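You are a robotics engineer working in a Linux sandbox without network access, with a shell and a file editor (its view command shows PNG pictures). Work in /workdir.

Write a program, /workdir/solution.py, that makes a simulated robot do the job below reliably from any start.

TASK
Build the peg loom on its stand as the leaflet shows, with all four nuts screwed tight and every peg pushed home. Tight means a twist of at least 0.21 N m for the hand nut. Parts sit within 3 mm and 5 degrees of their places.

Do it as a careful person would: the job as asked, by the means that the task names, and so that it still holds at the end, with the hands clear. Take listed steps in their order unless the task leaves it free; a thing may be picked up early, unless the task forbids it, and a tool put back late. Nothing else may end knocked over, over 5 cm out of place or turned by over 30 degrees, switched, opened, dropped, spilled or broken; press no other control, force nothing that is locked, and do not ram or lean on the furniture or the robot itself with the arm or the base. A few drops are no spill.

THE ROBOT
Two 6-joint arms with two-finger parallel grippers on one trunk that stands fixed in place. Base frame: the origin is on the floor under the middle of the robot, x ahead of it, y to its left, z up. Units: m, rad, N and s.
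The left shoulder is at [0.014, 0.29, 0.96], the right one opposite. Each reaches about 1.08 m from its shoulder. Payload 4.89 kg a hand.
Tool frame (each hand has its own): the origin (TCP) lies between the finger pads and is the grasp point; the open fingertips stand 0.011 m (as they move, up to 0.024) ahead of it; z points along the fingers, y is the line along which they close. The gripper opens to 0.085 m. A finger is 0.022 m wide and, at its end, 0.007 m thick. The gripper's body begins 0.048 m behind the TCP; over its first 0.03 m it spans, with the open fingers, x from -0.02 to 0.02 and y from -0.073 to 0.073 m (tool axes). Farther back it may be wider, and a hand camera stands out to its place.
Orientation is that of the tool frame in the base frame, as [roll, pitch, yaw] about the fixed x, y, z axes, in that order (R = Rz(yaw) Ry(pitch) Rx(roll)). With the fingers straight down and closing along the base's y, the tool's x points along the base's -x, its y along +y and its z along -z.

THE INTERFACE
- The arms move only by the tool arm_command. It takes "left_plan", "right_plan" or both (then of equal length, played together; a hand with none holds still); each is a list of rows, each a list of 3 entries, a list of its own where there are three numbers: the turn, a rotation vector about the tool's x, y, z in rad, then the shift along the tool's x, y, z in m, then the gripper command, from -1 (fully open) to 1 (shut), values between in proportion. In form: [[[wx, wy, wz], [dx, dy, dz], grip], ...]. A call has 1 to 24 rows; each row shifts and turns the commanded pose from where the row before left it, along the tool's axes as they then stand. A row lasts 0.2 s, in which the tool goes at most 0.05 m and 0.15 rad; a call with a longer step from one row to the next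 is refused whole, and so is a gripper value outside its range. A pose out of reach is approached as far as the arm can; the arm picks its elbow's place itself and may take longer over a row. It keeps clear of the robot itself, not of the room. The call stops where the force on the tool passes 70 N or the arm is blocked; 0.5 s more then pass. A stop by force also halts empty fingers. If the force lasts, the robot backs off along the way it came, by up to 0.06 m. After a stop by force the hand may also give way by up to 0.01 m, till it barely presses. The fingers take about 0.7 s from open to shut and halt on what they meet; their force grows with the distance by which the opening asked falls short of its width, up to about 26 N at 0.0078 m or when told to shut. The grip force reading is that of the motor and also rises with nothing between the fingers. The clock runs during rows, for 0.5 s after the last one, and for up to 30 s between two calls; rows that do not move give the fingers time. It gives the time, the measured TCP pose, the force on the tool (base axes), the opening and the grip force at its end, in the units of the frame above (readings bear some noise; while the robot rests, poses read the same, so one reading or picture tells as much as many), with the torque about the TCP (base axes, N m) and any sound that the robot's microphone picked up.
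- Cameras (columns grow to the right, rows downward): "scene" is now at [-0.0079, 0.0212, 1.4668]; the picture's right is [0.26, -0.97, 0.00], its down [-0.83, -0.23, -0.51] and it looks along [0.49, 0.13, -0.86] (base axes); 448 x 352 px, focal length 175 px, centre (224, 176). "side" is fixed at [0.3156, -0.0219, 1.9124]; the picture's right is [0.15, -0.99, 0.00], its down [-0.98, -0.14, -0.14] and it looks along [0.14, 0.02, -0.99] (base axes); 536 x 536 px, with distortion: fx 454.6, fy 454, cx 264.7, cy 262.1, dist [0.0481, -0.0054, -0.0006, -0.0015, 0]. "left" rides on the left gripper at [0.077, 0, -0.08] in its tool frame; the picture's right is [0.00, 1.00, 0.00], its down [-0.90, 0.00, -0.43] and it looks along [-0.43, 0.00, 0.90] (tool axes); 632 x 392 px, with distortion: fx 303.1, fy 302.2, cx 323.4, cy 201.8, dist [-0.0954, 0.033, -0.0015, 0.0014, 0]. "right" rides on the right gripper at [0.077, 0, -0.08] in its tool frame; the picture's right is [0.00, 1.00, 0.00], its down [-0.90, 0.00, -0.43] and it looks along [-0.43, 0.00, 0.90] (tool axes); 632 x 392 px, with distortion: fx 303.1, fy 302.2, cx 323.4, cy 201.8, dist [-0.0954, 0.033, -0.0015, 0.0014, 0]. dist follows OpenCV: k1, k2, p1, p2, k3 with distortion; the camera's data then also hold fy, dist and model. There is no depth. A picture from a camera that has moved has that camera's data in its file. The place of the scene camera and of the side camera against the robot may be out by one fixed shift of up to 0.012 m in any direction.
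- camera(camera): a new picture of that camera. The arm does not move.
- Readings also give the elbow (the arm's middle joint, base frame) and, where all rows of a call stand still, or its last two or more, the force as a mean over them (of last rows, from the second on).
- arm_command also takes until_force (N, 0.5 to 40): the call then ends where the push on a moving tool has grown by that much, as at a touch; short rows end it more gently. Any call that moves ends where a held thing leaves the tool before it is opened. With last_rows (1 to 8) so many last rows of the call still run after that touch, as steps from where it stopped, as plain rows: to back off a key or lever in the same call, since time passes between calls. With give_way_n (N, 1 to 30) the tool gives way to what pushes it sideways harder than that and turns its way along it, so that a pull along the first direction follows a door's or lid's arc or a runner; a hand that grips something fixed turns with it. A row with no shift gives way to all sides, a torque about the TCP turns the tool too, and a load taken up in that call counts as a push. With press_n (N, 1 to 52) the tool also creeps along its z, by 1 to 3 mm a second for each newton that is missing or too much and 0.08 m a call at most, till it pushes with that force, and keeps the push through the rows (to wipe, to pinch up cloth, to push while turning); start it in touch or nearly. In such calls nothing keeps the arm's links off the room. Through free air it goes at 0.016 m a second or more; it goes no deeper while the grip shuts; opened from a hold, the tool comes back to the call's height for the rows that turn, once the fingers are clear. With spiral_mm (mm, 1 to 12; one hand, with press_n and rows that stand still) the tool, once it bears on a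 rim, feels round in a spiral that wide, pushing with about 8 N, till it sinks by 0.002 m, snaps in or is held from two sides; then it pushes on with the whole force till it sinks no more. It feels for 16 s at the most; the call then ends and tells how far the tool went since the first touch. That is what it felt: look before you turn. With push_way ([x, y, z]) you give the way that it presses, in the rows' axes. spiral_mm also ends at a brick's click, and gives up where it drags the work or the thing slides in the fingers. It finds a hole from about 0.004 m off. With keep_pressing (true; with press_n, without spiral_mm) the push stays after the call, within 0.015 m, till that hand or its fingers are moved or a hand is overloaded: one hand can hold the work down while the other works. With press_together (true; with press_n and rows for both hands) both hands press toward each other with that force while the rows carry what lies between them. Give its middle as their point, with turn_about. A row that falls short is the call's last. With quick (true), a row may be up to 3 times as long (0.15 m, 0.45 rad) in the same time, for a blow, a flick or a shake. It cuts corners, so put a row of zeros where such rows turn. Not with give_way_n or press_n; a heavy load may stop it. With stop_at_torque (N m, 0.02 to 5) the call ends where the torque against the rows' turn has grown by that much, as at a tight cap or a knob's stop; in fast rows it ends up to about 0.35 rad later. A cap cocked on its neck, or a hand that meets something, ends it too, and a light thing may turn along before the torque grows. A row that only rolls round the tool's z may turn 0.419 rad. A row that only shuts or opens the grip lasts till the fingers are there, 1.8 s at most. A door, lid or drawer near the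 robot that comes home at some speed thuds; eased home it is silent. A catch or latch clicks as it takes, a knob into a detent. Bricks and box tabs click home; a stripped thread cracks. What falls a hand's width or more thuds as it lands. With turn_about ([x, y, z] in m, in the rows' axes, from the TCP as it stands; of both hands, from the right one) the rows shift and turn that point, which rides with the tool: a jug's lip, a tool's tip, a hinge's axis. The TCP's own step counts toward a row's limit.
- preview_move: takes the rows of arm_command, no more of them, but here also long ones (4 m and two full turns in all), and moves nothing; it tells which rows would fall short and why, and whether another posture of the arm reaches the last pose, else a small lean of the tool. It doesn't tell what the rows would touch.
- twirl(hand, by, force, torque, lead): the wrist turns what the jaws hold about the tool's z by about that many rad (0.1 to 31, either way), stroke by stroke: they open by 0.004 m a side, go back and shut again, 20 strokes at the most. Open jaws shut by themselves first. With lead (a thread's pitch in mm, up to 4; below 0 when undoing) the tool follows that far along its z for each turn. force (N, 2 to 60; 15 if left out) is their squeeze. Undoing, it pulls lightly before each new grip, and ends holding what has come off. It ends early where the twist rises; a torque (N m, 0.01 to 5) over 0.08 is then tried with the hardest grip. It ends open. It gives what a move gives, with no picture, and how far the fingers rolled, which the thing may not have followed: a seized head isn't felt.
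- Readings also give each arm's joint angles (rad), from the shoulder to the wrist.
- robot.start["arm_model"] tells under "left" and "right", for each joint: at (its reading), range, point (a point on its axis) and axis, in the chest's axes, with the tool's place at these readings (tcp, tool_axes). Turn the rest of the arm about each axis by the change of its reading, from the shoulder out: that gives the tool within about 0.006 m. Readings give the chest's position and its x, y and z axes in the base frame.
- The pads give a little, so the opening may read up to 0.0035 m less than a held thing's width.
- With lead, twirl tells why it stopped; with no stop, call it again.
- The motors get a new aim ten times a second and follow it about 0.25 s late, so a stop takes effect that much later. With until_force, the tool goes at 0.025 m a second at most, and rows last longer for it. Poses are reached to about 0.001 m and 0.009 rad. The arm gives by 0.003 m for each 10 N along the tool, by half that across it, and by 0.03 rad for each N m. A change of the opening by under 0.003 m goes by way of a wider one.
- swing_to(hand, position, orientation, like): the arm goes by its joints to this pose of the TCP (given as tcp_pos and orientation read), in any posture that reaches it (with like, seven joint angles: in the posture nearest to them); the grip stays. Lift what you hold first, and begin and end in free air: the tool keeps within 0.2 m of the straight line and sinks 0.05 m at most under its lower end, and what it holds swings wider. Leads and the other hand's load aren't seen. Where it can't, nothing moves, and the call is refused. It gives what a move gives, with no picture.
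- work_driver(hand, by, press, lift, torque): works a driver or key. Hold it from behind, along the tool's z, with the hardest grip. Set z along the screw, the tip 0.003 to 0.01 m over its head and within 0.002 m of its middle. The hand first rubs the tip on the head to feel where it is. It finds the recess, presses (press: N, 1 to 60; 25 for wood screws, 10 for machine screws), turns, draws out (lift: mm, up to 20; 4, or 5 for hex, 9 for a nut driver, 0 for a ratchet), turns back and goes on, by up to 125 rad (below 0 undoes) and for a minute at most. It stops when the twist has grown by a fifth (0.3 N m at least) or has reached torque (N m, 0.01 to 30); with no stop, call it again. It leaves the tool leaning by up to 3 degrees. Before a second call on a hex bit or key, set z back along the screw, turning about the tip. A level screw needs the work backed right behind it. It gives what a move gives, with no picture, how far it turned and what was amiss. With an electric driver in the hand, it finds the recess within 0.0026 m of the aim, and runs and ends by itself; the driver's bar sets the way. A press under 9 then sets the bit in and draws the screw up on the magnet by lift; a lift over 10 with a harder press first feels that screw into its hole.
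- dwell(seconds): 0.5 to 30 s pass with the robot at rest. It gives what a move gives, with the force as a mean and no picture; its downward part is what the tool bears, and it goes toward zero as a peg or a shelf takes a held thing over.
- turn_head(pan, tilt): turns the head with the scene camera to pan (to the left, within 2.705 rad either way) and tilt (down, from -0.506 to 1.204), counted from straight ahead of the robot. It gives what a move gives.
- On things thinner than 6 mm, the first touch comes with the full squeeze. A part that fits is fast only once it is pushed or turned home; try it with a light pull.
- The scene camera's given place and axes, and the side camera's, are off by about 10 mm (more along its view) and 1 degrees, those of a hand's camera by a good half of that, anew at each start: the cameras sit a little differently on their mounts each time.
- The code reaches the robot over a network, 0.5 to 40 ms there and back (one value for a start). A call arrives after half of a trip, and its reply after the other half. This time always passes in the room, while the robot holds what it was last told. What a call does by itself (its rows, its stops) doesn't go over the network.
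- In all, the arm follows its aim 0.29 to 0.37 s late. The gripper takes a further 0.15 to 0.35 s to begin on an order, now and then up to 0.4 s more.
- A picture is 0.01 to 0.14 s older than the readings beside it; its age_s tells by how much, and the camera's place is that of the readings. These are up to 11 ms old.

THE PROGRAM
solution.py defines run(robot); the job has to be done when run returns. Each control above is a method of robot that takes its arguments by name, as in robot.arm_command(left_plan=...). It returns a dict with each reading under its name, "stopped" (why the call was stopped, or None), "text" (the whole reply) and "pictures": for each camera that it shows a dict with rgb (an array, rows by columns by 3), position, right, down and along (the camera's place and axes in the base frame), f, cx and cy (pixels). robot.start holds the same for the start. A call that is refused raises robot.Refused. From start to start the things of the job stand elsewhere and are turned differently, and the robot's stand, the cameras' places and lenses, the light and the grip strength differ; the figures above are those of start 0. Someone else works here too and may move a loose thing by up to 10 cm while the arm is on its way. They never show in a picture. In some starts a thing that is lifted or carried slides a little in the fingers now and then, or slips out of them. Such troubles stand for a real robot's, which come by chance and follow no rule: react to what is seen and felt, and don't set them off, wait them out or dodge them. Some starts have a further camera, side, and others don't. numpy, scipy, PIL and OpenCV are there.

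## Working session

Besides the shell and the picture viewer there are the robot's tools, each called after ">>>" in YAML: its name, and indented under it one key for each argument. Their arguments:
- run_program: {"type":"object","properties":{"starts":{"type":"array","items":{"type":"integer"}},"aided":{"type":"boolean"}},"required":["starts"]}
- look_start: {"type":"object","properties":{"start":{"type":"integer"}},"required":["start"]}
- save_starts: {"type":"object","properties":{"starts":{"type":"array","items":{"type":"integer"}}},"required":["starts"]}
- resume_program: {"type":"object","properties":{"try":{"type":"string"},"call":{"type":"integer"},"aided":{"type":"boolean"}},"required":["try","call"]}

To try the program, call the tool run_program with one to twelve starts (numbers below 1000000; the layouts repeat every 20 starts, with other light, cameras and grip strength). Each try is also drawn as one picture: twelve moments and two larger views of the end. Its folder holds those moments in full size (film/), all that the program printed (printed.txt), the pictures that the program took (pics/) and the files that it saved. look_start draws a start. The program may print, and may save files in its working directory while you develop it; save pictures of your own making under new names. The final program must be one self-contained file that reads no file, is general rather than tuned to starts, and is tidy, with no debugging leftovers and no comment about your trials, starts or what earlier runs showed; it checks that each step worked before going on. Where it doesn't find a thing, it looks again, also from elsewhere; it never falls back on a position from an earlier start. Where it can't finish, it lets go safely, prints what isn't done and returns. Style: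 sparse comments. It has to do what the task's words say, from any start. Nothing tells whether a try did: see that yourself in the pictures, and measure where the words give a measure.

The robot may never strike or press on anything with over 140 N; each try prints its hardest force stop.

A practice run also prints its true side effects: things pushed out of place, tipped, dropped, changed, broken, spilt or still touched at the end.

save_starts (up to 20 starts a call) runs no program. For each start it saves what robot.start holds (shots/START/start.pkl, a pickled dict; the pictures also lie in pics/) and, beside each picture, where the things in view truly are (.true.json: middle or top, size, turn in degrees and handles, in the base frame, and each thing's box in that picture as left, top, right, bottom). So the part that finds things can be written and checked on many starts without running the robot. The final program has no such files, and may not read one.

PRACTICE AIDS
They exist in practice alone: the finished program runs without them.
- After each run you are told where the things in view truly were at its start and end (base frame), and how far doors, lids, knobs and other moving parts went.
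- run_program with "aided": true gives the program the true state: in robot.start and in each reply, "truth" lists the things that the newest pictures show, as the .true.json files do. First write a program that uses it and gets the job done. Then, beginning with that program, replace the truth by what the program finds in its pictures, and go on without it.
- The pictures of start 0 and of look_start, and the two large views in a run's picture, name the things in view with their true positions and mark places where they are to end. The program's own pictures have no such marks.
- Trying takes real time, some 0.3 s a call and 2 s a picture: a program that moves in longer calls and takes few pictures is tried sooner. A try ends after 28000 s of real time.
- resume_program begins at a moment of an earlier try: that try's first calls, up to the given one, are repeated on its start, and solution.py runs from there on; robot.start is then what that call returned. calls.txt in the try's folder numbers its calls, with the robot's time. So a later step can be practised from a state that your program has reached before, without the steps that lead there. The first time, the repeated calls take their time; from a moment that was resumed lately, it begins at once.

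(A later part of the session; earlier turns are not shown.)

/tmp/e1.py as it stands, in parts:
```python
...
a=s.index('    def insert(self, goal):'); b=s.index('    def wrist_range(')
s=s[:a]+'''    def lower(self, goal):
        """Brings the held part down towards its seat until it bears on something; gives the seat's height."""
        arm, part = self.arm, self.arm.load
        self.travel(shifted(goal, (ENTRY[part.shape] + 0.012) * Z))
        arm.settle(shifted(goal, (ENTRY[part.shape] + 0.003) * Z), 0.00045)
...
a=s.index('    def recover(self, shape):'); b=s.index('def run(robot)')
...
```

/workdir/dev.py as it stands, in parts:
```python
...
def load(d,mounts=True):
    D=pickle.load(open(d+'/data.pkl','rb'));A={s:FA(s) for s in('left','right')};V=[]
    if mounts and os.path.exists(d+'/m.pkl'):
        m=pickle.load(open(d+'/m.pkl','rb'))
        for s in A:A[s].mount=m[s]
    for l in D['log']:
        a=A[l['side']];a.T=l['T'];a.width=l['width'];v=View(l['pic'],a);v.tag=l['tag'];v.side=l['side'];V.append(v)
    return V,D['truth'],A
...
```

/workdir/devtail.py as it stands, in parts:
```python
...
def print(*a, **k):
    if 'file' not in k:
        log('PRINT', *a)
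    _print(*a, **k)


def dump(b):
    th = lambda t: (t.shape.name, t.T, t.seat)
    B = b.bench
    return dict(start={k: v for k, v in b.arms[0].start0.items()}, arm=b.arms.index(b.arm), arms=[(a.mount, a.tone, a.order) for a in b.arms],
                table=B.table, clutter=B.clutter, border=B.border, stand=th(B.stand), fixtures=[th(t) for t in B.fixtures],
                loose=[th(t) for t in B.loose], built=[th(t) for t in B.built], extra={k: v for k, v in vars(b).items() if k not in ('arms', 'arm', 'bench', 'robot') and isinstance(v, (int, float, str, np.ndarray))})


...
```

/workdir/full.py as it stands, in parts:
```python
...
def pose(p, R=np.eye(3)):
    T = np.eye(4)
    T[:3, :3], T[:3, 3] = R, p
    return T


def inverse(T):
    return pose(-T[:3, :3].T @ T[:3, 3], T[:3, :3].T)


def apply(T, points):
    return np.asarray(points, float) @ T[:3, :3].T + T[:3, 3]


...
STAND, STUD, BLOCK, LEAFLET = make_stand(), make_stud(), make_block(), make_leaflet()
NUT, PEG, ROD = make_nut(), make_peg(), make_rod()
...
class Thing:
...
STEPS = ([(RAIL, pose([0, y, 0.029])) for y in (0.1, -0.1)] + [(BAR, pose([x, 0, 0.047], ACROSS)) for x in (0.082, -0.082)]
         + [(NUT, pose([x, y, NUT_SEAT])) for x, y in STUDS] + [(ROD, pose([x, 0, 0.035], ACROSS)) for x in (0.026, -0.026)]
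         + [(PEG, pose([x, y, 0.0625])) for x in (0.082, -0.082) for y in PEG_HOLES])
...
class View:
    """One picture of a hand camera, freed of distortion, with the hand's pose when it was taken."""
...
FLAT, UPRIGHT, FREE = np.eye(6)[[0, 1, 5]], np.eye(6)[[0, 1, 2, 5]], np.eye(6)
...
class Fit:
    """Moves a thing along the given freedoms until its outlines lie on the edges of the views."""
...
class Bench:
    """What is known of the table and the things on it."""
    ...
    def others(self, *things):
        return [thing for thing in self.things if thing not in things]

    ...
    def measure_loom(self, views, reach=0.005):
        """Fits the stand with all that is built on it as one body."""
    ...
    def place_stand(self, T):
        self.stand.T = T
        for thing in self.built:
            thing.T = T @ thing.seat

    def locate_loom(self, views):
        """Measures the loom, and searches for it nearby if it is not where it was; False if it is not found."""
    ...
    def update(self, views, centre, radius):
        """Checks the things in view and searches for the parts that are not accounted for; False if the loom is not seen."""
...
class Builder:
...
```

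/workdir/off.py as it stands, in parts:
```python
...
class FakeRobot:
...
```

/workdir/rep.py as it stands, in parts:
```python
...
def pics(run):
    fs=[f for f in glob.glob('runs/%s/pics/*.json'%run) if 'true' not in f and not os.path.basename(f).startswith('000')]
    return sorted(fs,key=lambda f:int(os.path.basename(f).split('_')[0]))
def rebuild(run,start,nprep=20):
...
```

>>> run_program:
  starts: [135517,20035,31047,42061,53084,64105,75128,86150,97172,108193]

```text
start 135517: the program ran to its end; ended at 1525 s after 820 calls; force stops 0; side effects: none; picture: runs/047_start135517/film.png
truly, at the start (base frame, m): loom stand middle [0.702, 0.087, 0.773], turned -133.0 degrees; notched rail middle [0.77, 0.265, 0.749], turned -58.0 degrees; peg bar middle [0.797, 0.341, 0.749], turned -45.0 degrees; lease rod middle [0.559, 0.219, 0.758], turned -135.0 degrees; warp peg middle [0.676, -0.263, 0.76], turned 99.0 degrees; warp peg middle [0.429, -0.009, 0.76], turned 57.0 degrees; warp peg middle [0.635, -0.11, 0.76], turned -130.0 degrees; warp peg middle [0.628, -0.148, 0.76], turned 103.0 degrees; warp peg middle [0.408, 0.02, 0.76], turned -165.0 degrees; notched rail middle [0.897, 0.329, 0.749], turned -45.0 degrees; peg bar middle [0.99, 0.332, 0.749], turned -58.0 degrees; lease rod middle [0.59, 0.188, 0.758], turned -135.0 degrees; warp peg middle [0.476, 0.084, 0.76], turned 36.0 degrees; warp peg middle [0.644, -0.297, 0.76], turned -168.0 degrees; warp peg middle [0.722, -0.094, 0.76], turned -17.0 degrees; warp peg middle [0.451, 0.043, 0.76], turned -172.0 degrees
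truly, at the end (base frame, m): loom stand middle [0.701, 0.084, 0.773], turned -134.0 degrees; notched rail middle [0.77, 0.156, 0.769], turned -44.0 degrees; peg bar middle [0.76, 0.028, 0.787], turned -134.0 degrees; lease rod middle [0.683, 0.102, 0.775], turned -134.0 degrees; warp peg middle [0.664, 0.163, 0.802], turned 122.0 degrees; warp peg middle [0.62, 0.118, 0.802], turned 84.0 degrees; warp peg middle [0.76, 0.028, 0.802], turned -57.0 degrees; warp peg middle [0.781, 0.05, 0.802], turned 120.0 degrees; warp peg middle [0.642, 0.141, 0.802], turned -144.0 degrees; notched rail middle [0.632, 0.012, 0.769], turned -44.0 degrees; peg bar middle [0.642, 0.141, 0.787], turned -134.0 degrees; lease rod middle [0.72, 0.066, 0.775], turned -134.0 degrees; warp peg middle [0.803, 0.073, 0.802], turned 54.0 degrees; warp peg middle [0.685, 0.186, 0.802], turned -142.0 degrees; warp peg middle [0.738, 0.006, 0.802], turned 34.0 degrees; warp peg middle [0.599, 0.096, 0.802], turned -158.0 degrees
the loom is built

start 20035: the program ran to its end; ended at 1536 s after 822 calls; force stops 0; side effects: none; picture: runs/047_start20035/film.png
truly, at the start (base frame, m): loom stand middle [0.737, 0.058, 0.773], turned -141.0 degrees; notched rail middle [0.791, 0.245, 0.749], turned -44.0 degrees; peg bar middle [0.88, 0.237, 0.749], turned -47.0 degrees; lease rod middle [0.562, 0.17, 0.758], turned -133.0 degrees; warp peg middle [0.381, -0.124, 0.76], turned -69.0 degrees; warp peg middle [0.463, -0.221, 0.76], turned -47.0 degrees; warp peg middle [0.626, -0.284, 0.76], turned 59.0 degrees; warp peg middle [0.497, -0.043, 0.76], turned -135.0 degrees; warp peg middle [0.372, 0.013, 0.76], turned 133.0 degrees; notched rail middle [0.882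, 0.318, 0.749], turned -46.0 degrees; peg bar middle [1.017, 0.324, 0.749], turned 151.0 degrees; lease rod middle [0.595, 0.14, 0.758], turned -133.0 degrees; warp peg middle [0.546, 0.007, 0.76], turned 2.0 degrees; warp peg middle [0.635, -0.177, 0.76], turned -49.0 degrees; warp peg middle [0.468, 0.0, 0.76], turned -8.0 degrees; warp peg middle [0.445, 0.139, 0.76], turned 104.0 degrees
truly, at the end (base frame, m): loom stand middle [0.737, 0.058, 0.773], turned -142.0 degrees; notched rail middle [0.815, 0.12, 0.769], turned -51.0 degrees; peg bar middle [0.788, -0.006, 0.787], turned -141.0 degrees; lease rod middle [0.722, 0.078, 0.775], turned -141.0 degrees; warp peg middle [0.687, 0.121, 0.802], turned -29.0 degrees; warp peg middle [0.735, 0.16, 0.802], turned -42.0 degrees; warp peg middle [0.71, 0.141, 0.802], turned 68.0 degrees; warp peg middle [0.813, 0.014, 0.802], turned -134.0 degrees; warp peg middle [0.662, 0.102, 0.802], turned 154.0 degrees; notched rail middle [0.658, -0.005, 0.769], turned -51.0 degrees; peg bar middle [0.686, 0.122, 0.787], turned -142.0 degrees; lease rod middle [0.753, 0.037, 0.775], turned -142.0 degrees; warp peg middle [0.764, -0.025, 0.802], turned -10.0 degrees; warp peg middle [0.74, -0.044, 0.802], turned -43.0 degrees; warp peg middle [0.837, 0.033, 0.802], turned -26.0 degrees; warp peg middle [0.638, 0.083, 0.802], turned 55.0 degrees
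the loom is built

start 31047: the program ran to its end; ended at 1528 s after 900 calls; force stops 0; side effects: none; picture: runs/047_start31047/film.png
truly, at the start (base frame, m): loom stand middle [0.42, 0.282, 0.773], turned -91.0 degrees; notched rail middle [0.329, 0.44, 0.749], turned -1.0 degrees; peg bar middle [0.323, 0.506, 0.749], turned 0.0 degrees; lease rod middle [0.22, 0.263, 0.758], turned -96.0 degrees; warp peg middle [0.579, 0.164, 0.76], turned -2.0 degrees; warp peg middle [0.579, 0.069, 0.76], turned -6.0 degrees; warp peg middle [0.227, 0.006, 0.76], turned 175.0 degrees; warp peg middle [0.33, -0.133, 0.76], turned 149.0 degrees; warp peg middle [0.555, -0.015, 0.76], turned 122.0 degrees; notched rail middle [0.444, 0.575, 0.749], turned -2.0 degrees; peg bar middle [0.502, 0.634, 0.749], turned -6.0 degrees; lease rod middle [0.264, 0.258, 0.758], turned -96.0 degrees; warp peg middle [0.638, -0.099, 0.76], turned 90.0 degrees; warp peg middle [0.213, 0.09, 0.76], turned 152.0 degrees; warp peg middle [0.564, 0.103, 0.76], turned 96.0 degrees; warp peg middle [0.345, 0.106, 0.76], turned 34.0 degrees
truly, at the end (base frame, m): loom stand middle [0.422, 0.282, 0.773], turned -93.0 degrees; notched rail middle [0.427, 0.382, 0.769], turned -3.0 degrees; peg bar middle [0.503, 0.278, 0.787], turned -93.0 degrees; lease rod middle [0.396, 0.282, 0.775], turned -93.0 degrees; warp peg middle [0.5, 0.216, 0.802], turned -4.0 degrees; warp peg middle [0.503, 0.278, 0.802], turned 9.0 degrees; warp peg middle [0.338, 0.255, 0.802], turned -157.0 degrees; warp peg middle [0.343, 0.348, 0.802], turned 174.0 degrees; warp peg middle [0.506, 0.34, 0.802], turned 158.0 degrees; notched rail middle [0.417, 0.182, 0.769], turned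 -3.0 degrees; peg bar middle [0.34, 0.286, 0.787], turned -93.0 degrees; lease rod middle [0.448, 0.278, 0.775], turned -93.0 degrees; warp peg middle [0.34, 0.286, 0.802], turned 110.0 degrees; warp peg middle [0.337, 0.224, 0.802], turned 180.0 degrees; warp peg middle [0.502, 0.247, 0.802], turned 111.0 degrees; warp peg middle [0.505, 0.308, 0.802], turned 67.0 degrees
trying again: the peg is not where it was
the loom is built

start 42061: the program ran to its end; ended at 1514 s after 792 calls; force stops 0; side effects: none; picture: runs/047_start42061/film.png
truly, at the start (base frame, m): loom stand middle [0.522, 0.174, 0.773], turned -92.0 degrees; notched rail middle [0.465, 0.337, 0.749], turned 1.0 degrees; peg bar middle [0.669, 0.423, 0.749], turned -166.0 degrees; lease rod middle [0.323, 0.178, 0.758], turned -86.0 degrees; warp peg middle [0.488, -0.17, 0.76], turned -115.0 degrees; warp peg middle [0.5, 0.028, 0.76], turned 51.0 degrees; warp peg middle [0.354, -0.064, 0.76], turned 116.0 degrees; warp peg middle [0.673, -0.157, 0.76], turned 173.0 degrees; warp peg middle [0.637, -0.035, 0.76], turned -173.0 degrees; notched rail middle [0.512, 0.557, 0.749], turned 180.0 degrees; peg bar middle [0.608, 0.499, 0.749], turned -1.0 degrees; lease rod middle [0.367, 0.18, 0.758], turned -86.0 degrees; warp peg middle [0.67, 0.01, 0.76], turned 157.0 degrees; warp peg middle [0.371, -0.104, 0.76], turned -116.0 degrees; warp peg middle [0.628, -0.099, 0.76], turned -111.0 degrees; warp peg middle [0.733, -0.22, 0.76], turned 146.0 degrees
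truly, at the end (base frame, m): loom stand middle [0.519, 0.176, 0.773], turned -92.0 degrees; notched rail middle [0.522, 0.276, 0.769], turned -2.0 degrees; peg bar middle [0.601, 0.173, 0.787], turned 88.0 degrees; lease rod middle [0.493, 0.177, 0.775], turned -92.0 degrees; warp peg middle [0.437, 0.178, 0.802], turned -83.0 degrees; warp peg middle [0.6, 0.142, 0.802], turned 58.0 degrees; warp peg middle [0.435, 0.116, 0.802], turned 131.0 degrees; warp peg middle [0.438, 0.209, 0.802], turned -170.0 degrees; warp peg middle [0.601, 0.173, 0.802], turned -154.0 degrees; notched rail middle [0.516, 0.076, 0.769], turned 178.0 degrees; peg bar middle [0.437, 0.178, 0.787], turned -92.0 degrees; lease rod middle [0.545, 0.174, 0.775], turned -92.0 degrees; warp peg middle [0.599, 0.111, 0.802], turned 162.0 degrees; warp peg middle [0.436, 0.147, 0.802], turned -92.0 degrees; warp peg middle [0.602, 0.204, 0.802], turned -41.0 degrees; warp peg middle [0.439, 0.24, 0.802], turned -167.0 degrees
trying again: the fingers met something beside the bar
the loom is built

start 53084: the program ran to its end; ended at 1646 s after 986 calls; force stops 0; side effects: none; picture: runs/047_start53084/film.png
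truly, at the start (base frame, m): loom stand middle [0.525, 0.14, 0.773], turned -4.0 degrees; notched rail middle [0.44, 0.282, 0.749], turned 0.0 degrees; peg bar middle [0.479, 0.33, 0.749], turned -3.0 degrees; lease rod middle [0.318, 0.132, 0.758], turned -92.0 degrees; warp peg middle [0.258, -0.261, 0.76], turned 132.0 degrees; warp peg middle [0.424, -0.14, 0.76], turned 72.0 degrees; warp peg middle [0.61, -0.075, 0.76], turned 19.0 degrees; warp peg middle [0.459, -0.022, 0.76], turned -72.0 degrees; warp peg middle [0.431, -0.259, 0.76], turned 118.0 degrees; notched rail middle [0.509, 0.514, 0.749], turned 6.0 degrees; peg bar middle [0.437, 0.414, 0.749], turned 11.0 degrees; lease rod middle [0.362, 0.131, 0.758], turned -92.0 degrees; warp peg middle [0.508, -0.01, 0.76], turned 177.0 degrees; warp peg middle [0.393, -0.027, 0.76], turned -89.0 degrees; warp peg middle [0.336, -0.112, 0.76], turned -130.0 degrees; warp peg middle [0.602, -0.014, 0.76], turned 108.0 degrees
truly, at the end (base frame, m): loom stand middle [0.523, 0.14, 0.773], turned -5.0 degrees; notched rail middle [0.424, 0.148, 0.769], turned -95.0 degrees; peg bar middle [0.531, 0.221, 0.787], turned -5.0 degrees; lease rod middle [0.522, 0.114, 0.775], turned -5.0 degrees; warp peg middle [0.454, 0.064, 0.802], turned 135.0 degrees; warp peg middle [0.578, 0.053, 0.802], turned 101.0 degrees; warp peg middle [0.469, 0.227, 0.802], turned 54.0 degrees; warp peg middle [0.531, 0.221, 0.802], turned -45.0 degrees; warp peg middle [0.516, 0.059, 0.802], turned 150.0 degrees; notched rail middle [0.624, 0.131, 0.769], turned -95.0 degrees; peg bar middle [0.516, 0.059, 0.787], turned -5.0 degrees; lease rod middle [0.525, 0.165, 0.775], turned 175.0 degrees; warp peg middle [0.561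, 0.218, 0.802], turned -156.0 degrees; warp peg middle [0.5, 0.224, 0.802], turned -67.0 degrees; warp peg middle [0.547, 0.056, 0.802], turned -113.0 degrees; warp peg middle [0.592, 0.216, 0.802], turned 137.0 degrees
the loom is built

start 64105: the program ran to its end; ended at 1609 s after 902 calls; force stops 0; side effects: none; picture: runs/047_start64105/film.png
truly, at the start (base frame, m): loom stand middle [0.485, 0.217, 0.773], turned -94.0 degrees; notched rail middle [0.39, 0.382, 0.749], turned 0.0 degrees; peg bar middle [0.394, 0.439, 0.749], turned -7.0 degrees; lease rod middle [0.261, 0.233, 0.758], turned -99.0 degrees; warp peg middle [0.268, 0.003, 0.76], turned 81.0 degrees; warp peg middle [0.306, -0.081, 0.76], turned -73.0 degrees; warp peg middle [0.348, -0.08, 0.76], turned -148.0 degrees; warp peg middle [0.591, -0.127, 0.76], turned 24.0 degrees; warp peg middle [0.366, 0.023, 0.76], turned 44.0 degrees; notched rail middle [0.337, 0.516, 0.749], turned 7.0 degrees; peg bar middle [0.495, 0.601, 0.749], turned -10.0 degrees; lease rod middle [0.304, 0.226, 0.758], turned -99.0 degrees; warp peg middle [0.573, 0.026, 0.76], turned -56.0 degrees; warp peg middle [0.424, -0.186, 0.76], turned -21.0 degrees; warp peg middle [0.34, -0.043, 0.76], turned -148.0 degrees; warp peg middle [0.542, -0.127, 0.76], turned -58.0 degrees
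truly, at the end (base frame, m): loom stand middle [0.485, 0.216, 0.773], turned -94.0 degrees; notched rail middle [0.491, 0.316, 0.769], turned -4.0 degrees; peg bar middle [0.566, 0.211, 0.787], turned -94.0 degrees; lease rod middle [0.458, 0.217, 0.775], turned -94.0 degrees; warp peg middle [0.399, 0.159, 0.802], turned 109.0 degrees; warp peg middle [0.403, 0.221, 0.802], turned -40.0 degrees; warp peg middle [0.401, 0.19, 0.802], turned -120.0 degrees; warp peg middle [0.57, 0.273, 0.802], turned 50.0 degrees; warp peg middle [0.566, 0.211, 0.802], turned 80.0 degrees; notched rail middle [0.477, 0.117, 0.769], turned -4.0 degrees; peg bar middle [0.403, 0.221, 0.787], turned -94.0 degrees; lease rod middle [0.51, 0.214, 0.775], turned -94.0 degrees; warp peg middle [0.564, 0.18, 0.802], turned -37.0 degrees; warp peg middle [0.407, 0.283, 0.802], turned 19.0 degrees; warp peg middle [0.568, 0.242, 0.802], turned -110.0 degrees; warp peg middle [0.405, 0.252, 0.802], turned -34.0 degrees
the loom is built

start 75128: the program ran to its end; ended at 1496 s after 844 calls; force stops 0; side effects: none; picture: runs/047_start75128/film.png
truly, at the start (base frame, m): loom stand middle [0.459, 0.218, 0.773], turned -91.0 degrees; notched rail middle [0.39, 0.382, 0.749], turned 0.0 degrees; peg bar middle [0.409, 0.433, 0.749], turned -3.0 degrees; lease rod middle [0.249, 0.218, 0.758], turned -96.0 degrees; warp peg middle [0.292, -0.085, 0.76], turned -140.0 degrees; warp peg middle [0.659, -0.087, 0.76], turned -54.0 degrees; warp peg middle [0.228, -0.064, 0.76], turned -125.0 degrees; warp peg middle [0.614, -0.074, 0.76], turned -62.0 degrees; warp peg middle [0.238, -0.027, 0.76], turned -108.0 degrees; notched rail middle [0.558, 0.491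, 0.749], turned 176.0 degrees; peg bar middle [0.396, 0.571, 0.749], turned 177.0 degrees; lease rod middle [0.293, 0.213, 0.758], turned -96.0 degrees; warp peg middle [0.35, 0.034, 0.76], turned -150.0 degrees; warp peg middle [0.557, 0.071, 0.76], turned 62.0 degrees; warp peg middle [0.525, 0.015, 0.76], turned 72.0 degrees; warp peg middle [0.284, 0.069, 0.76], turned 2.0 degrees
truly, at the end (base frame, m): loom stand middle [0.458, 0.218, 0.773], turned -92.0 degrees; notched rail middle [0.461, 0.318, 0.769], turned -2.0 degrees; peg bar middle [0.539, 0.216, 0.787], turned -92.0 degrees; lease rod middle [0.432, 0.219, 0.775], turned -92.0 degrees; warp peg middle [0.375, 0.191, 0.802], turned -115.0 degrees; warp peg middle [0.378, 0.284, 0.802], turned -34.0 degrees; warp peg middle [0.376, 0.221, 0.802], turned -86.0 degrees; warp peg middle [0.541, 0.278, 0.802], turned -38.0 degrees; warp peg middle [0.374, 0.16, 0.802], turned -77.0 degrees; notched rail middle [0.455, 0.119, 0.769], turned 178.0 degrees; peg bar middle [0.376, 0.222, 0.787], turned 88.0 degrees; lease rod middle [0.484, 0.219, 0.775], turned -92.0 degrees; warp peg middle [0.539, 0.216, 0.802], turned -121.0 degrees; warp peg middle [0.537, 0.154, 0.802], turned 68.0 degrees; warp peg middle [0.538, 0.185, 0.802], turned 129.0 degrees; warp peg middle [0.54, 0.247, 0.802], turned 34.0 degrees
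the loom is built

start 86150: the program ran to its end; ended at 1547 s after 887 calls; force stops 0; side effects: none; picture: runs/047_start86150/film.png
truly, at the start (base frame, m): loom stand middle [0.47, 0.134, 0.773], turned -90.0 degrees; notched rail middle [0.44, 0.282, 0.749], turned 0.0 degrees; peg bar middle [0.385, 0.343, 0.749], turned 6.0 degrees; lease rod middle [0.286, 0.127, 0.758], turned -87.0 degrees; warp peg middle [0.396, -0.168, 0.76], turned -48.0 degrees; warp peg middle [0.414, -0.021, 0.76], turned 157.0 degrees; warp peg middle [0.286, -0.102, 0.76], turned 56.0 degrees; warp peg middle [0.678, -0.042, 0.76], turned 157.0 degrees; warp peg middle [0.421, -0.074, 0.76], turned 16.0 degrees; notched rail middle [0.396, 0.428, 0.749], turned 0.0 degrees; peg bar middle [0.462, 0.507, 0.749], turned -16.0 degrees; lease rod middle [0.33, 0.129, 0.758], turned -87.0 degrees; warp peg middle [0.509, -0.019, 0.76], turned 54.0 degrees; warp peg middle [0.362, -0.211, 0.76], turned 137.0 degrees; warp peg middle [0.377, -0.043, 0.76], turned -96.0 degrees; warp peg middle [0.564, -0.02, 0.76], turned -178.0 degrees
truly, at the end (base frame, m): loom stand middle [0.47, 0.136, 0.773], turned -92.0 degrees; notched rail middle [0.474, 0.235, 0.769], turned -2.0 degrees; peg bar middle [0.551, 0.133, 0.787], turned -92.0 degrees; lease rod middle [0.444, 0.139, 0.775], turned -92.0 degrees; warp peg middle [0.389, 0.171, 0.802], turned -29.0 degrees; warp peg middle [0.551, 0.133, 0.802], turned 172.0 degrees; warp peg middle [0.388, 0.14, 0.802], turned 75.0 degrees; warp peg middle [0.552, 0.163, 0.802], turned 164.0 degrees; warp peg middle [0.386, 0.109, 0.802], turned 21.0 degrees; notched rail middle [0.466, 0.036, 0.769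], turned -2.0 degrees; peg bar middle [0.388, 0.14, 0.787], turned -92.0 degrees; lease rod middle [0.496, 0.135, 0.775], turned -92.0 degrees; warp peg middle [0.55, 0.102, 0.802], turned 59.0 degrees; warp peg middle [0.391, 0.202, 0.802], turned 171.0 degrees; warp peg middle [0.554, 0.194, 0.802], turned -98.0 degrees; warp peg middle [0.549, 0.071, 0.802], turned -165.0 degrees
the loom is built

start 97172: the program ran to its end; ended at 1576 s after 848 calls; force stops 0; side effects: none; picture: runs/047_start97172/film.png
truly, at the start (base frame, m): loom stand middle [0.492, 0.11, 0.773], turned -90.0 degrees; notched rail middle [0.438, 0.285, 0.749], turned -171.0 degrees; peg bar middle [0.469, 0.351, 0.749], turned -179.0 degrees; lease rod middle [0.289, 0.115, 0.758], turned -98.0 degrees; warp peg middle [0.675, -0.1, 0.76], turned -138.0 degrees; warp peg middle [0.33, -0.152, 0.76], turned 87.0 degrees; warp peg middle [0.398, -0.247, 0.76], turned 14.0 degrees; warp peg middle [0.296, -0.163, 0.76], turned -97.0 degrees; warp peg middle [0.432, -0.242, 0.76], turned -19.0 degrees; notched rail middle [0.44, 0.4, 0.749], turned 0.0 degrees; peg bar middle [0.553, 0.474, 0.749], turned 165.0 degrees; lease rod middle [0.333, 0.109, 0.758], turned -98.0 degrees; warp peg middle [0.349, -0.042, 0.76], turned -113.0 degrees; warp peg middle [0.394, -0.118, 0.76], turned -160.0 degrees; warp peg middle [0.304, -0.205, 0.76], turned -77.0 degrees; warp peg middle [0.671, -0.272, 0.76], turned 19.0 degrees
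truly, at the end (base frame, m): loom stand middle [0.493, 0.11, 0.773], turned -90.0 degrees; notched rail middle [0.493, 0.21, 0.769], turned 180.0 degrees; peg bar middle [0.576, 0.111, 0.787], turned 90.0 degrees; lease rod middle [0.467, 0.11, 0.775], turned -90.0 degrees; warp peg middle [0.575, 0.049, 0.802], turned -126.0 degrees; warp peg middle [0.575, 0.173, 0.802], turned 117.0 degrees; warp peg middle [0.411, 0.141, 0.802], turned 44.0 degrees; warp peg middle [0.411, 0.048, 0.802], turned -46.0 degrees; warp peg middle [0.411, 0.11, 0.802], turned -2.0 degrees; notched rail middle [0.493, 0.011, 0.769], turned 0.0 degrees; peg bar middle [0.411, 0.11, 0.787], turned 90.0 degrees; lease rod middle [0.519, 0.111, 0.775], turned -90.0 degrees; warp peg middle [0.576, 0.08, 0.802], turned -91.0 degrees; warp peg middle [0.576, 0.111, 0.802], turned -139.0 degrees; warp peg middle [0.411, 0.079, 0.802], turned -53.0 degrees; warp peg middle [0.411, 0.172, 0.802], turned 64.0 degrees
the loom is built

start 108193: the program ran to its end; ended at 1509 s after 870 calls; force stops 0; side effects: none; picture: runs/047_start108193/film.png
truly, at the start (base frame, m): loom stand middle [0.43, 0.19, 0.773], turned -90.0 degrees; notched rail middle [0.311, 0.367, 0.749], turned 178.0 degrees; peg bar middle [0.345, 0.435, 0.749], turned -4.0 degrees; lease rod middle [0.223, 0.208, 0.758], turned -89.0 degrees; warp peg middle [0.55, -0.047, 0.76], turned -126.0 degrees; warp peg middle [0.222, 0.025, 0.76], turned -94.0 degrees; warp peg middle [0.289, -0.177, 0.76], turned -81.0 degrees; warp peg middle [0.396, -0.11, 0.76], turned -74.0 degrees; warp peg middle [0.254, 0.049, 0.76], turned 157.0 degrees; notched rail middle [0.418, 0.503, 0.749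], turned -2.0 degrees; peg bar middle [0.344, 0.577, 0.749], turned -11.0 degrees; lease rod middle [0.267, 0.209, 0.758], turned -89.0 degrees; warp peg middle [0.344, -0.12, 0.76], turned -103.0 degrees; warp peg middle [0.552, 0.043, 0.76], turned -137.0 degrees; warp peg middle [0.251, -0.075, 0.76], turned -35.0 degrees; warp peg middle [0.382, -0.02, 0.76], turned -129.0 degrees
truly, at the end (base frame, m): loom stand middle [0.433, 0.191, 0.773], turned -91.0 degrees; notched rail middle [0.436, 0.291, 0.769], turned 179.0 degrees; peg bar middle [0.515, 0.189, 0.787], turned -91.0 degrees; lease rod middle [0.408, 0.193, 0.775], turned -91.0 degrees; warp peg middle [0.514, 0.158, 0.802], turned -118.0 degrees; warp peg middle [0.516, 0.251, 0.802], turned -49.0 degrees; warp peg middle [0.353, 0.224, 0.802], turned -36.0 degrees; warp peg middle [0.351, 0.163, 0.802], turned -17.0 degrees; warp peg middle [0.516, 0.22, 0.802], turned -169.0 degrees; notched rail middle [0.431, 0.091, 0.769], turned -1.0 degrees; peg bar middle [0.352, 0.194, 0.787], turned -91.0 degrees; lease rod middle [0.459, 0.191, 0.775], turned -91.0 degrees; warp peg middle [0.352, 0.194, 0.802], turned -79.0 degrees; warp peg middle [0.514, 0.127, 0.802], turned -136.0 degrees; warp peg middle [0.35, 0.131, 0.802], turned 17.0 degrees; warp peg middle [0.515, 0.189, 0.802], turned -102.0 degrees
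the loom is built
```

```bash
cd /workdir; python - <<'E'
import glob,os
from PIL import Image, ImageDraw
ds=sorted(glob.glob('runs/047_*'))
M=Image.new('RGB',(632*3,392*4))
for i,d in enumerate(ds):
    fs=sorted(glob.glob(d+'/pics/*.png'),key=lambda f:int(os.path.basename(f).split('_')[0]))
    im=Image.open(fs[-3]).convert('RGB');ImageDraw.Draw(im).text((4,4),d,fill=(255,255,0));M.paste(im,(i%3*632,i//3*392))
M.save('v/e1.png')
E
sed -n '192,196p;404,530p' solution.py
cat > rep7.py <<'E'
import os
os.environ['LEAN']='1';os.environ['OMP_NUM_THREADS']='1';os.environ['OPENBLAS_NUM_THREADS']='1'
from rep import *
from multiprocessing import Pool
cv2.setNumThreads(1)
def job(d):
    run=os.path.basename(d);s=int(run.split('start')[1])
    b,views,view,F=rebuild(run,s);B=b.bench
    pickle.dump(dict(arms=[(a.mount,a.tone) for a in b.arms],table=B.table,stand=B.stand.T,fix=[(t.shape.name,t.T) for t in B.fixtures],loose=[(t.shape.name,t.T) for t in B.loose],
       other={k:getattr(B,k) for k in('clutter','tall','border','wall')}),open(d+'/cal.pkl','wb'))
    return run
if __name__=='__main__':
    with Pool(2) as P: print(len(P.map(job,sorted(glob.glob('runs/04[457]_start*')),1)))
E
time python rep7.py
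```

```text
def make_rod():
    solid = lathe((-0.12, 0.006), (0.12, 0.006))
    return Shape('rod', 'warm', [solid.show(solid.corners, TAN).moved(pose(0 * X, turn(np.pi / 2 * Y)))], [(0 * X, 0.014)])




def nudged(T, twist):
    return pose(T[:3, 3] + twist[:3], turn(twist[3:]) @ T[:3, :3])


def outline(view, points, flat):
    """Evenly spaced points on the picture outline of a face or a convex solid, with the outward normals."""
    uv = view.project(points)
    ring = np.argsort(heading((uv - uv.mean(0)).T)) if flat else cv2.convexHull(uv.astype(np.float32), returnPoints=False)[:, 0]
    ring = np.r_[ring, ring[0]]
    sides = np.diff(uv[ring], axis=0)
    lengths = norm(sides, axis=1) + 1e-9
    ends = np.cumsum(lengths)
    count = int(np.clip(ends[-1] / 3, 14, 200))
    at = (np.arange(count) + 0.5) / count * ends[-1]
    i = np.searchsorted(ends, at)
    share = ((ends[i] - at) / lengths[i])[:, None]
    return points[ring[i]] * share + points[ring[i + 1]] * (1 - share), (sides[i] / lengths[i, None])[:, ::-1] * (1, -1)


class Edges:
    """The visible outlines of a thing in one view, matched to the edges of the picture within reach (m)."""

    def __init__(self, view, thing, cover, reach):
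        self.view, self.bore = view, thing.shape is NUT and thing.T[2, 2] > 0.6
        pieces = [(np.zeros((0, 3)), np.zeros((0, 2)), np.zeros((0, 5)))]
        for solid in thing.shape.solids:
            top = apply(thing.T, solid.corners)[:, 2].max()
            for points, contrast, facing, mark in solid.outlines:
                points = apply(thing.T, points)
                if facing is not None:
                    facing, sight = thing.T[:3, :3] @ facing, view.p - points.mean(0)
                    if facing @ sight < (0.25 if facing[2] > 0.6 else 0.5 if mark and len(points) > 4 else 1) * norm(sight):
                        continue
                if ((points - view.p) @ view.T[:3, 2]).min() > 0.02:
                    points, normals = outline(view, points, facing is not None and np.ptp(points @ facing) < 1e-6)
                    pieces.append((points, normals, np.tile([*contrast, top, mark], (len(points), 1))))
        points, normals, extra = map(np.concatenate, zip(*pieces))
        uv = view.project(points)
        if len(points):
            seen = view.sample(view.cover([thing], cover), uv, 9) < extra[:, 3] + 0.002
            on_edge = (np.abs(apply(inverse(thing.T), points)) > thing.shape.half - 1e-5).sum(1) > 1
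            seen &= ~(on_edge & (extra[:, 4] > 0))
            points, normals, extra, uv = points[seen], normals[seen], extra[seen], uv[seen]
        self.points, self.normals, self.mark = apply(inverse(thing.T), points), normals, extra[:, 4] > 0
        self.found, self.weight, self.hit = uv, np.zeros(len(uv)), np.zeros(len(uv), bool)
        if len(points):
            self.match(uv, extra[:, :3], view.K[0, 0] / norm(points - view.p, axis=1).mean(), reach)

    def match(self, uv, contrast, scale, reach):
        reach = int(np.clip(reach * scale, 2, 24) + 0.5)
        along = np.arange(-reach - 1, reach + 1.1, 0.5)
        line = uv[:, None] + self.normals[:, None] * along[:, None]
        rgb = self.view.sample(self.view.plain, line)
        signal = np.einsum('ntc,nc->nt', rgb, contrast)
        fall = (signal[:, :-4] - signal[:, 4:]) / (rgb[:, 2:-2].mean(2) + 0.5)
        inside = np.where(self.mark[:, None], 1, 1 - self.view.sample(self.view.mask('table'), line[:, 2:-2] - 2 * self.normals[:, None]))
        rows, offsets = np.arange(len(uv)), along[2:-2]
        best = np.argmax(fall * inside * np.exp(-0.5 * (offsets / reach) ** 2), axis=1)
        for _ in range(2):
            best = best.clip(1, len(offsets) - 2)
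            slope = signal[:, :-4] - signal[:, 4:]
            before, peak, after = (slope[rows, best + k] for k in (-1, 0, 1))
            offset = offsets[best] + np.clip(0.25 * (after - before) / np.maximum(2 * peak - before - after, 1e-6), -0.5, 0.5)
            best = best + (after > peak) - (before > peak)
        best = best.clip(0, len(offsets) - 1)
        self.weight = ramp(fall[rows, best], 0.025, 0.07) * inside[rows, best]
        if self.bore and self.mark.any():
            # The brass ring may look light or dark, so only the bore's middle counts, not its size.
            circle = np.c_[self.normals, np.ones(len(uv))][self.mark]
            offset[self.mark] -= np.clip(np.linalg.lstsq(circle, offset[self.mark], rcond=None)[0][2], -0.0012 * scale, 0.0012 * scale)
        self.found = uv + self.normals * offset[:, None]
        self.hit = (self.weight > 0.3) & (np.abs(offset) < 0.7 + 0.0004 * scale)

    def offsets(self, T):
        return ((self.view.project(apply(T, self.points)) - self.found) * self.normals).sum(1)

    def misfit(self, T):
        return self.offsets(T) * self.weight * (1 + self.mark)


class Fit:
    """Moves a thing along the given freedoms until its outlines lie on the edges of the views."""

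    def __init__(self, thing, views, others, freedoms=FLAT, reach=0.005):
        self.shape, self.T = thing.shape, thing.T
        covers = [view.cover(others) for view in views]
        for width in [w for w in (0.012, 0.008, 0.005, 0.003, 0.002, 0.0015) if w <= reach] if len(freedoms) else []:
            edges, start = [Edges(view, self, cover, width) for view, cover in zip(views, covers)], self.T
            scale = freedoms / np.repeat([1000, 1000 * norm(self.shape.half)], 3)
            misfit = lambda x: np.concatenate([e.misfit(nudged(start, x @ scale)) for e in edges] + [0.1 * x])
            step = least_squares(misfit, np.zeros(len(scale)), loss='soft_l1' if width > 0.003 else 'cauchy', f_scale=0.6, xtol=1e-3, ftol=1e-4).x
            self.T = nudged(start, step @ scale)
        self.edges = [Edges(view, self, cover, 0.002) for view, cover in zip(views, covers)]
        hit, mark = (np.concatenate([getattr(e, name) for e in self.edges]) for name in ('hit', 'mark'))
        self.count = len(hit)
        self.quality = hit[~mark].sum() / ((~mark).sum() + 5)
        self.marks = (hit[mark].sum() + 2) / (mark.sum() + 4)
        self.evidence = (hit - 0.5) @ (1 + 2 * mark)
        self.score = self.evidence / (len(hit) + 20)
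        self.p = self.T[:3, 3]
        on_side = self.shape in (RAIL, BAR) and abs(self.T[2, 2]) < 0.5
        self.good = self.quality > (0.55 if self.shape.long else 0.4) and (self.marks > 0.35 or on_side and self.quality > 0.75)

    def weakest(self):
        """The share of matching edges for the shift or turn on the table that has the least of them."""
        moves = [nudged(self.T, twist) for twist in FLAT / np.repeat([1000, 1000 * norm(self.shape.half)], 3)]
        J = np.concatenate([np.array([e.offsets(T) - e.offsets(self.T) for T in moves]).T for e in self.edges])
        hit = np.concatenate([e.hit for e in self.edges])
        return np.linalg.eigvals(np.linalg.solve(J.T @ J + 10 * np.eye(3), J[hit].T @ J[hit])).real.min()


def best_fit(thing, views, others, freedoms=FLAT, reach=0.005):
    """As Fit, but also tries a nut's other lobes, the other end of a nut or peg that lies, and a loose beam shifted or turned over."""
    standing, beam = abs(thing.T[2, 2]) > 0.5, thing.shape in STUD_SPAN and reach > 0.003
    angles = (0, FACET) if thing.shape is NUT and standing else (0, np.pi) if thing.shape in (NUT, PEG) and not standing else (0,)
    fits = [Fit(Thing(thing.shape, spun(thing.T, a)), views, others, freedoms, reach) for a in angles]
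    if beam and fits[0].marks < 0.85:
        shifts = [*PEG_HOLES[1::2]] * (thing.shape is BAR) + [0.01, -0.01] * int(fits[0].quality > 0.6)
        fits += [Fit(Thing(thing.shape, fits[0].T @ pose(x * X)), views, others, freedoms, 0.005) for x in shifts]
    best = max(fits, key=lambda fit: fit.score + 0.03 * (beam and fit is fits[0]))
    if beam and standing and best.good and freedoms is FLAT:
        turned = Fit(Thing(thing.shape, best.T @ pose(0 * X, turn(np.pi * X))), views, others, FLAT, 0.003)
        return max(best, turned, key=lambda fit: fit.evidence + 5 * (fit is best))
    return best

30
real	5m42.213s
user	11m10.199s
sys	0m2.034s
```

View /workdir/v/e1.png

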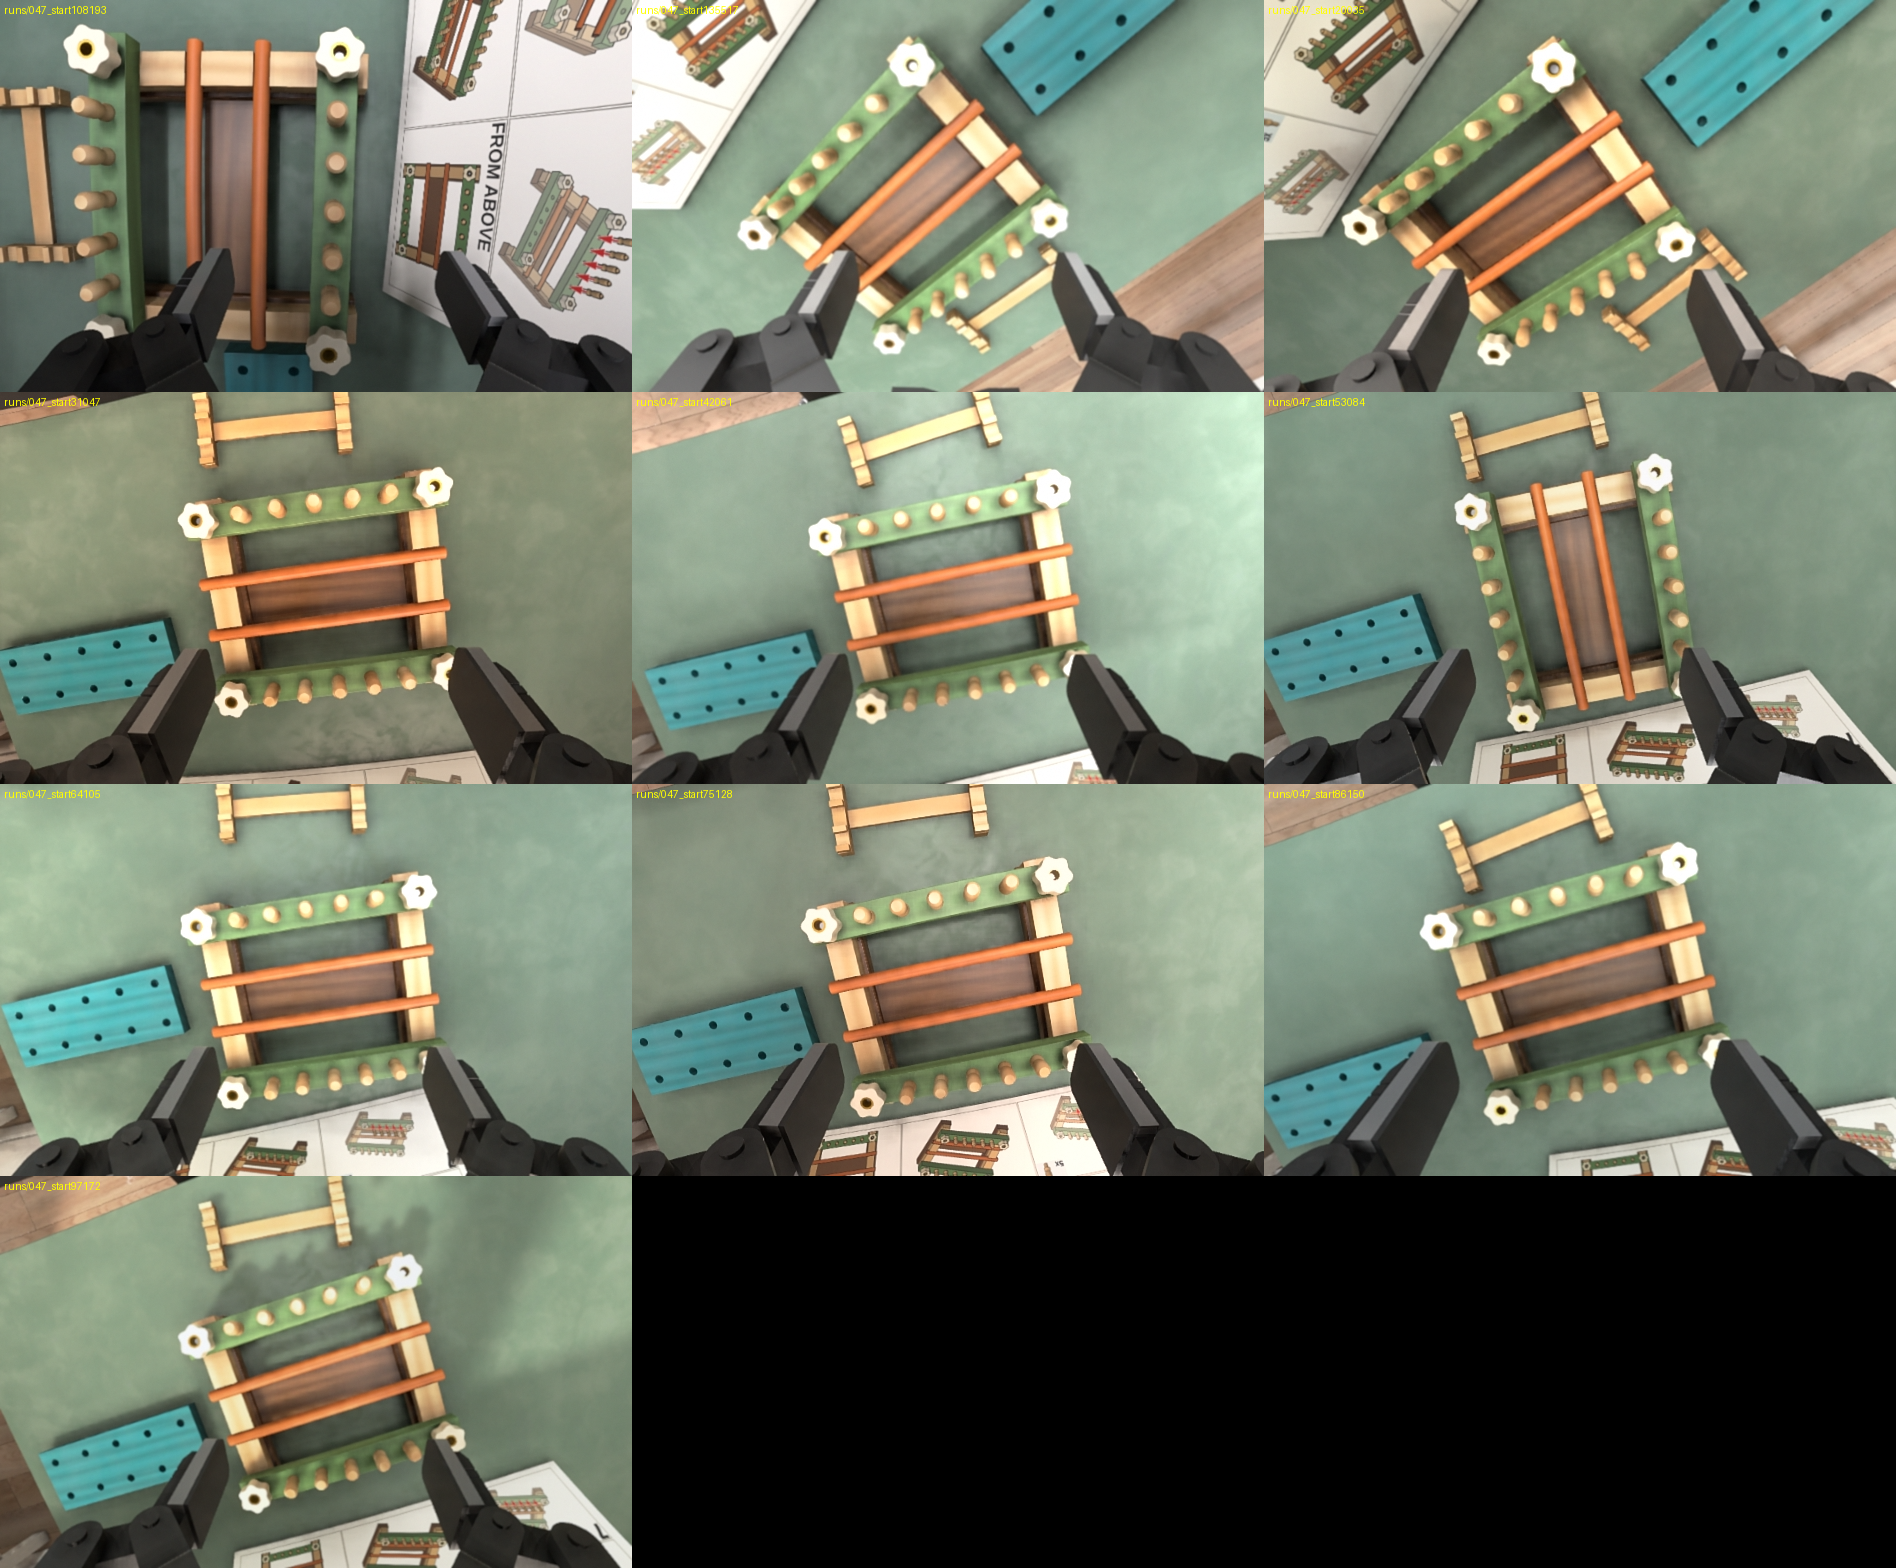

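```bash
cd /workdir; cat > rep8.py <<'E'
import os
os.environ['OMP_NUM_THREADS']='1';os.environ['OPENBLAS_NUM_THREADS']='1'
from rep import *
from multiprocessing import Pool
cv2.setNumThreads(1)
def quick(d):
    run=os.path.basename(d);s=int(run.split('start')[1]);C=pickle.load(open(d+'/cal.pkl','rb'))
    st=pickle.load(open('shots/%d/start.pkl'%(s%20),'rb'));r=FakeRobot(st);r.start=st;b=Builder(r);A=dict(left=b.arms[0],right=b.arms[1])
    cam=lambda p:pose(p['position'],np.array([p[k] for k in('right','down','along')]).T)
    rel={k:inverse(cam(st['pictures'][k]))@a.T for k,a in A.items()}
    for a,(m,t) in zip(b.arms,C['arms']): a.mount,a.tone=m,t
    def view(f,width=0.085):
        p=json.load(open(f));p['rgb']=np.array(Image.open(f[:-4]+'png').convert('RGB'));a=A[f[:-5].split('_')[-1]]
        a.T=cam(p)@rel[a.side];a.width=width
        return View(p,a)
    B=b.bench=Bench.__new__(Bench);B.table=C['table'];B.stand=Thing(STAND,C['stand']);B.fixtures=[Thing(SH[n],T) for n,T in C['fix']]
    B.loose=[];B.built=[];B.trail=[];B.awkward=[];B.__dict__.update(C['other'])
    return b,view,pics(run),C
def stage(B,k,skip=()):
    B.built=[]
    for sh,seat in STEPS[:k]:
        if sh not in skip: t=Thing(sh,B.stand.T@seat);t.seat=seat;B.built.append(t)
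def job(d):
    b,view,F,C=quick(d);B=b.bench
    views=[view(f) for f in F[-3:]];stage(B,20);ok=B.locate_loom(views);B.measure_loom(views)
    out='%-22s %s '%(d[5:],ok)
    for rod in [t for t in B.built if t.shape is ROD]:
        res=[]
        for vs,reach in [(views,0.003),(views,0.008)]:
            f=Fit(rod,vs,B.others(rod,B.stand),UPRIGHT if reach<0.005 else FLAT,reach);res.append(apply(inverse(B.stand.T),f.p)[1]*1000)
        T0=B.stand.T
        for v in views:
            B.measure_loom([v]);f=Fit(rod,[v],B.others(rod,B.stand),FLAT,0.008);res.append(apply(inverse(B.stand.T),f.p)[1]*1000);B.place_stand(T0)
        out+=' | %5.1f %5.1f  (%5.1f %5.1f %5.1f)'%tuple(res)
    return out
if __name__=='__main__':
    with Pool(2) as P:
        for o in P.imap(job,sorted(glob.glob('runs/04[457]_start*'))): print(o,flush=True)
E
time python rep8.py
```

```text
044_start210           True  |   0.4   0.4  (  0.3   0.4   0.4) |   0.7   0.7  (  0.5   0.7   0.8)
044_start211           True  |   0.9   0.9  (  0.7   1.1   0.9) |  -0.5  -0.5  ( -0.5  -0.4  -0.5)
044_start212           True  |   0.7   0.7  (  0.5   0.6   0.9) |  -0.4  -0.4  ( -0.4  -0.5  -0.3)
044_start213           True  |  -1.4  -1.4  ( -1.5  -1.6  -1.3) |  -0.1  -0.1  ( -0.2  -0.2   0.1)
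044_start214           True  |  -0.2  -0.2  ( -0.3  -0.2  -0.1) |   1.0   0.9  (  0.8   0.8   1.0)
044_start215           True  |  -0.2   0.1  (  0.2  -0.2   0.4) |  -1.3  -0.7  ( -0.7  -1.0  -0.7)
044_start216           True  |  -0.5  -0.6  ( -0.7  -0.6  -0.5) |  -0.3  -0.3  ( -0.3  -0.4  -0.1)
044_start217           True  |  -0.4  -0.3  ( -0.3  -0.4  -0.3) |  -0.1  -0.1  ( -0.2  -0.3  -0.1)
044_start218           True  |   0.2   0.2  (  0.0   0.2   0.4) |  -0.1  -0.2  ( -0.4  -0.2  -0.0)
044_start219           True  |  -0.6  -0.6  ( -0.7  -0.5  -0.4) |  -0.1  -0.0  ( -0.0  -0.1   0.1)
045_start135517        True  |  -0.2  -0.2  ( -0.1  -0.2  -0.3) |   1.0   1.0  (  1.0   0.8   1.0)
045_start270402        True  |   1.5   1.7  (  1.5   1.6   1.8) |   0.2   0.3  ( -0.0   0.2   0.7)
045_start333335        True  |  -1.3  -1.3  ( -1.3  -1.3  -1.3) |   0.6   0.7  (  0.7   0.5   0.5)
045_start418869        True  |  -0.2  -0.1  ( -0.4  -0.2  -0.0) |   0.8   0.8  (  0.9   0.9   1.0)
045_start48211         True  |  -0.1  -0.1  ( -0.4  -0.6   0.3) |   0.3   0.3  ( -0.1  -0.3   0.6)
045_start507726        True  |  -0.1  -0.1  ( -0.3  -0.0  -0.2) |   0.3   0.3  (  0.2   0.2   0.2)
045_start654318        True  |  -0.5  -0.6  ( -0.5  -0.7  -0.3) |   0.7   0.6  (  0.8   0.6   0.7)
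045_start781243        True  |  -0.8  -0.9  ( -1.0  -0.9  -0.9) |  -0.7  -0.8  ( -0.7  -0.7  -0.8)
045_start90734         True  |   0.4   0.3  (  0.5   0.1   0.6) |  -0.7  -0.8  ( -0.6  -1.0  -0.7)
045_start999980        True  |  -0.6  -0.5  ( -0.8  -0.2  -0.7) |  -0.7  -0.6  ( -0.7  -0.4  -0.8)
047_start108193        True  |   0.1   0.5  (  0.3   0.6   0.7) |   0.0   0.8  (  0.4   0.9   1.0)
047_start135517        True  |   0.4   0.3  (  0.1   0.2   0.4) |   0.2   0.2  ( -0.1   0.1   0.4)
047_start20035         True  |  -0.3  -0.2  ( -0.4  -0.2   3.3) |   0.2   0.4  (  0.4   0.6   3.8)
047_start31047         True  |  -2.0  -2.0  ( -2.0  -2.2  -1.8) |  -1.3  -1.4  ( -1.3  -1.6  -1.0)
047_start42061         True  |  -0.0  -0.1  ( -0.2  -0.0  -0.1) |   0.8   0.8  (  0.7   0.9   0.8)
047_start53084         True  |   1.0   1.0  (  1.0   1.1   1.1) |  -0.2  -0.3  ( -0.3  -0.3  -0.3)
047_start64105         True  |  -0.3  -0.3  ( -0.4  -0.4  -0.0) |  -1.0  -1.0  ( -0.9  -1.1  -0.8)
047_start75128         True  |   1.2   1.2  (  1.2   1.1   1.5) |   0.1   0.1  (  0.1  -0.1   0.3)
047_start86150         True  |   0.5   0.5  (  0.3   0.3   0.9) |   1.7   1.7  (  1.7   1.5   2.1)
047_start97172         True  |   0.8   0.8  (  0.4   0.7   1.1) |  -0.4  -0.4  ( -0.5  -0.5  -0.3)
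real	0m17.516s
user	0m33.778s
sys	0m0.207s
```

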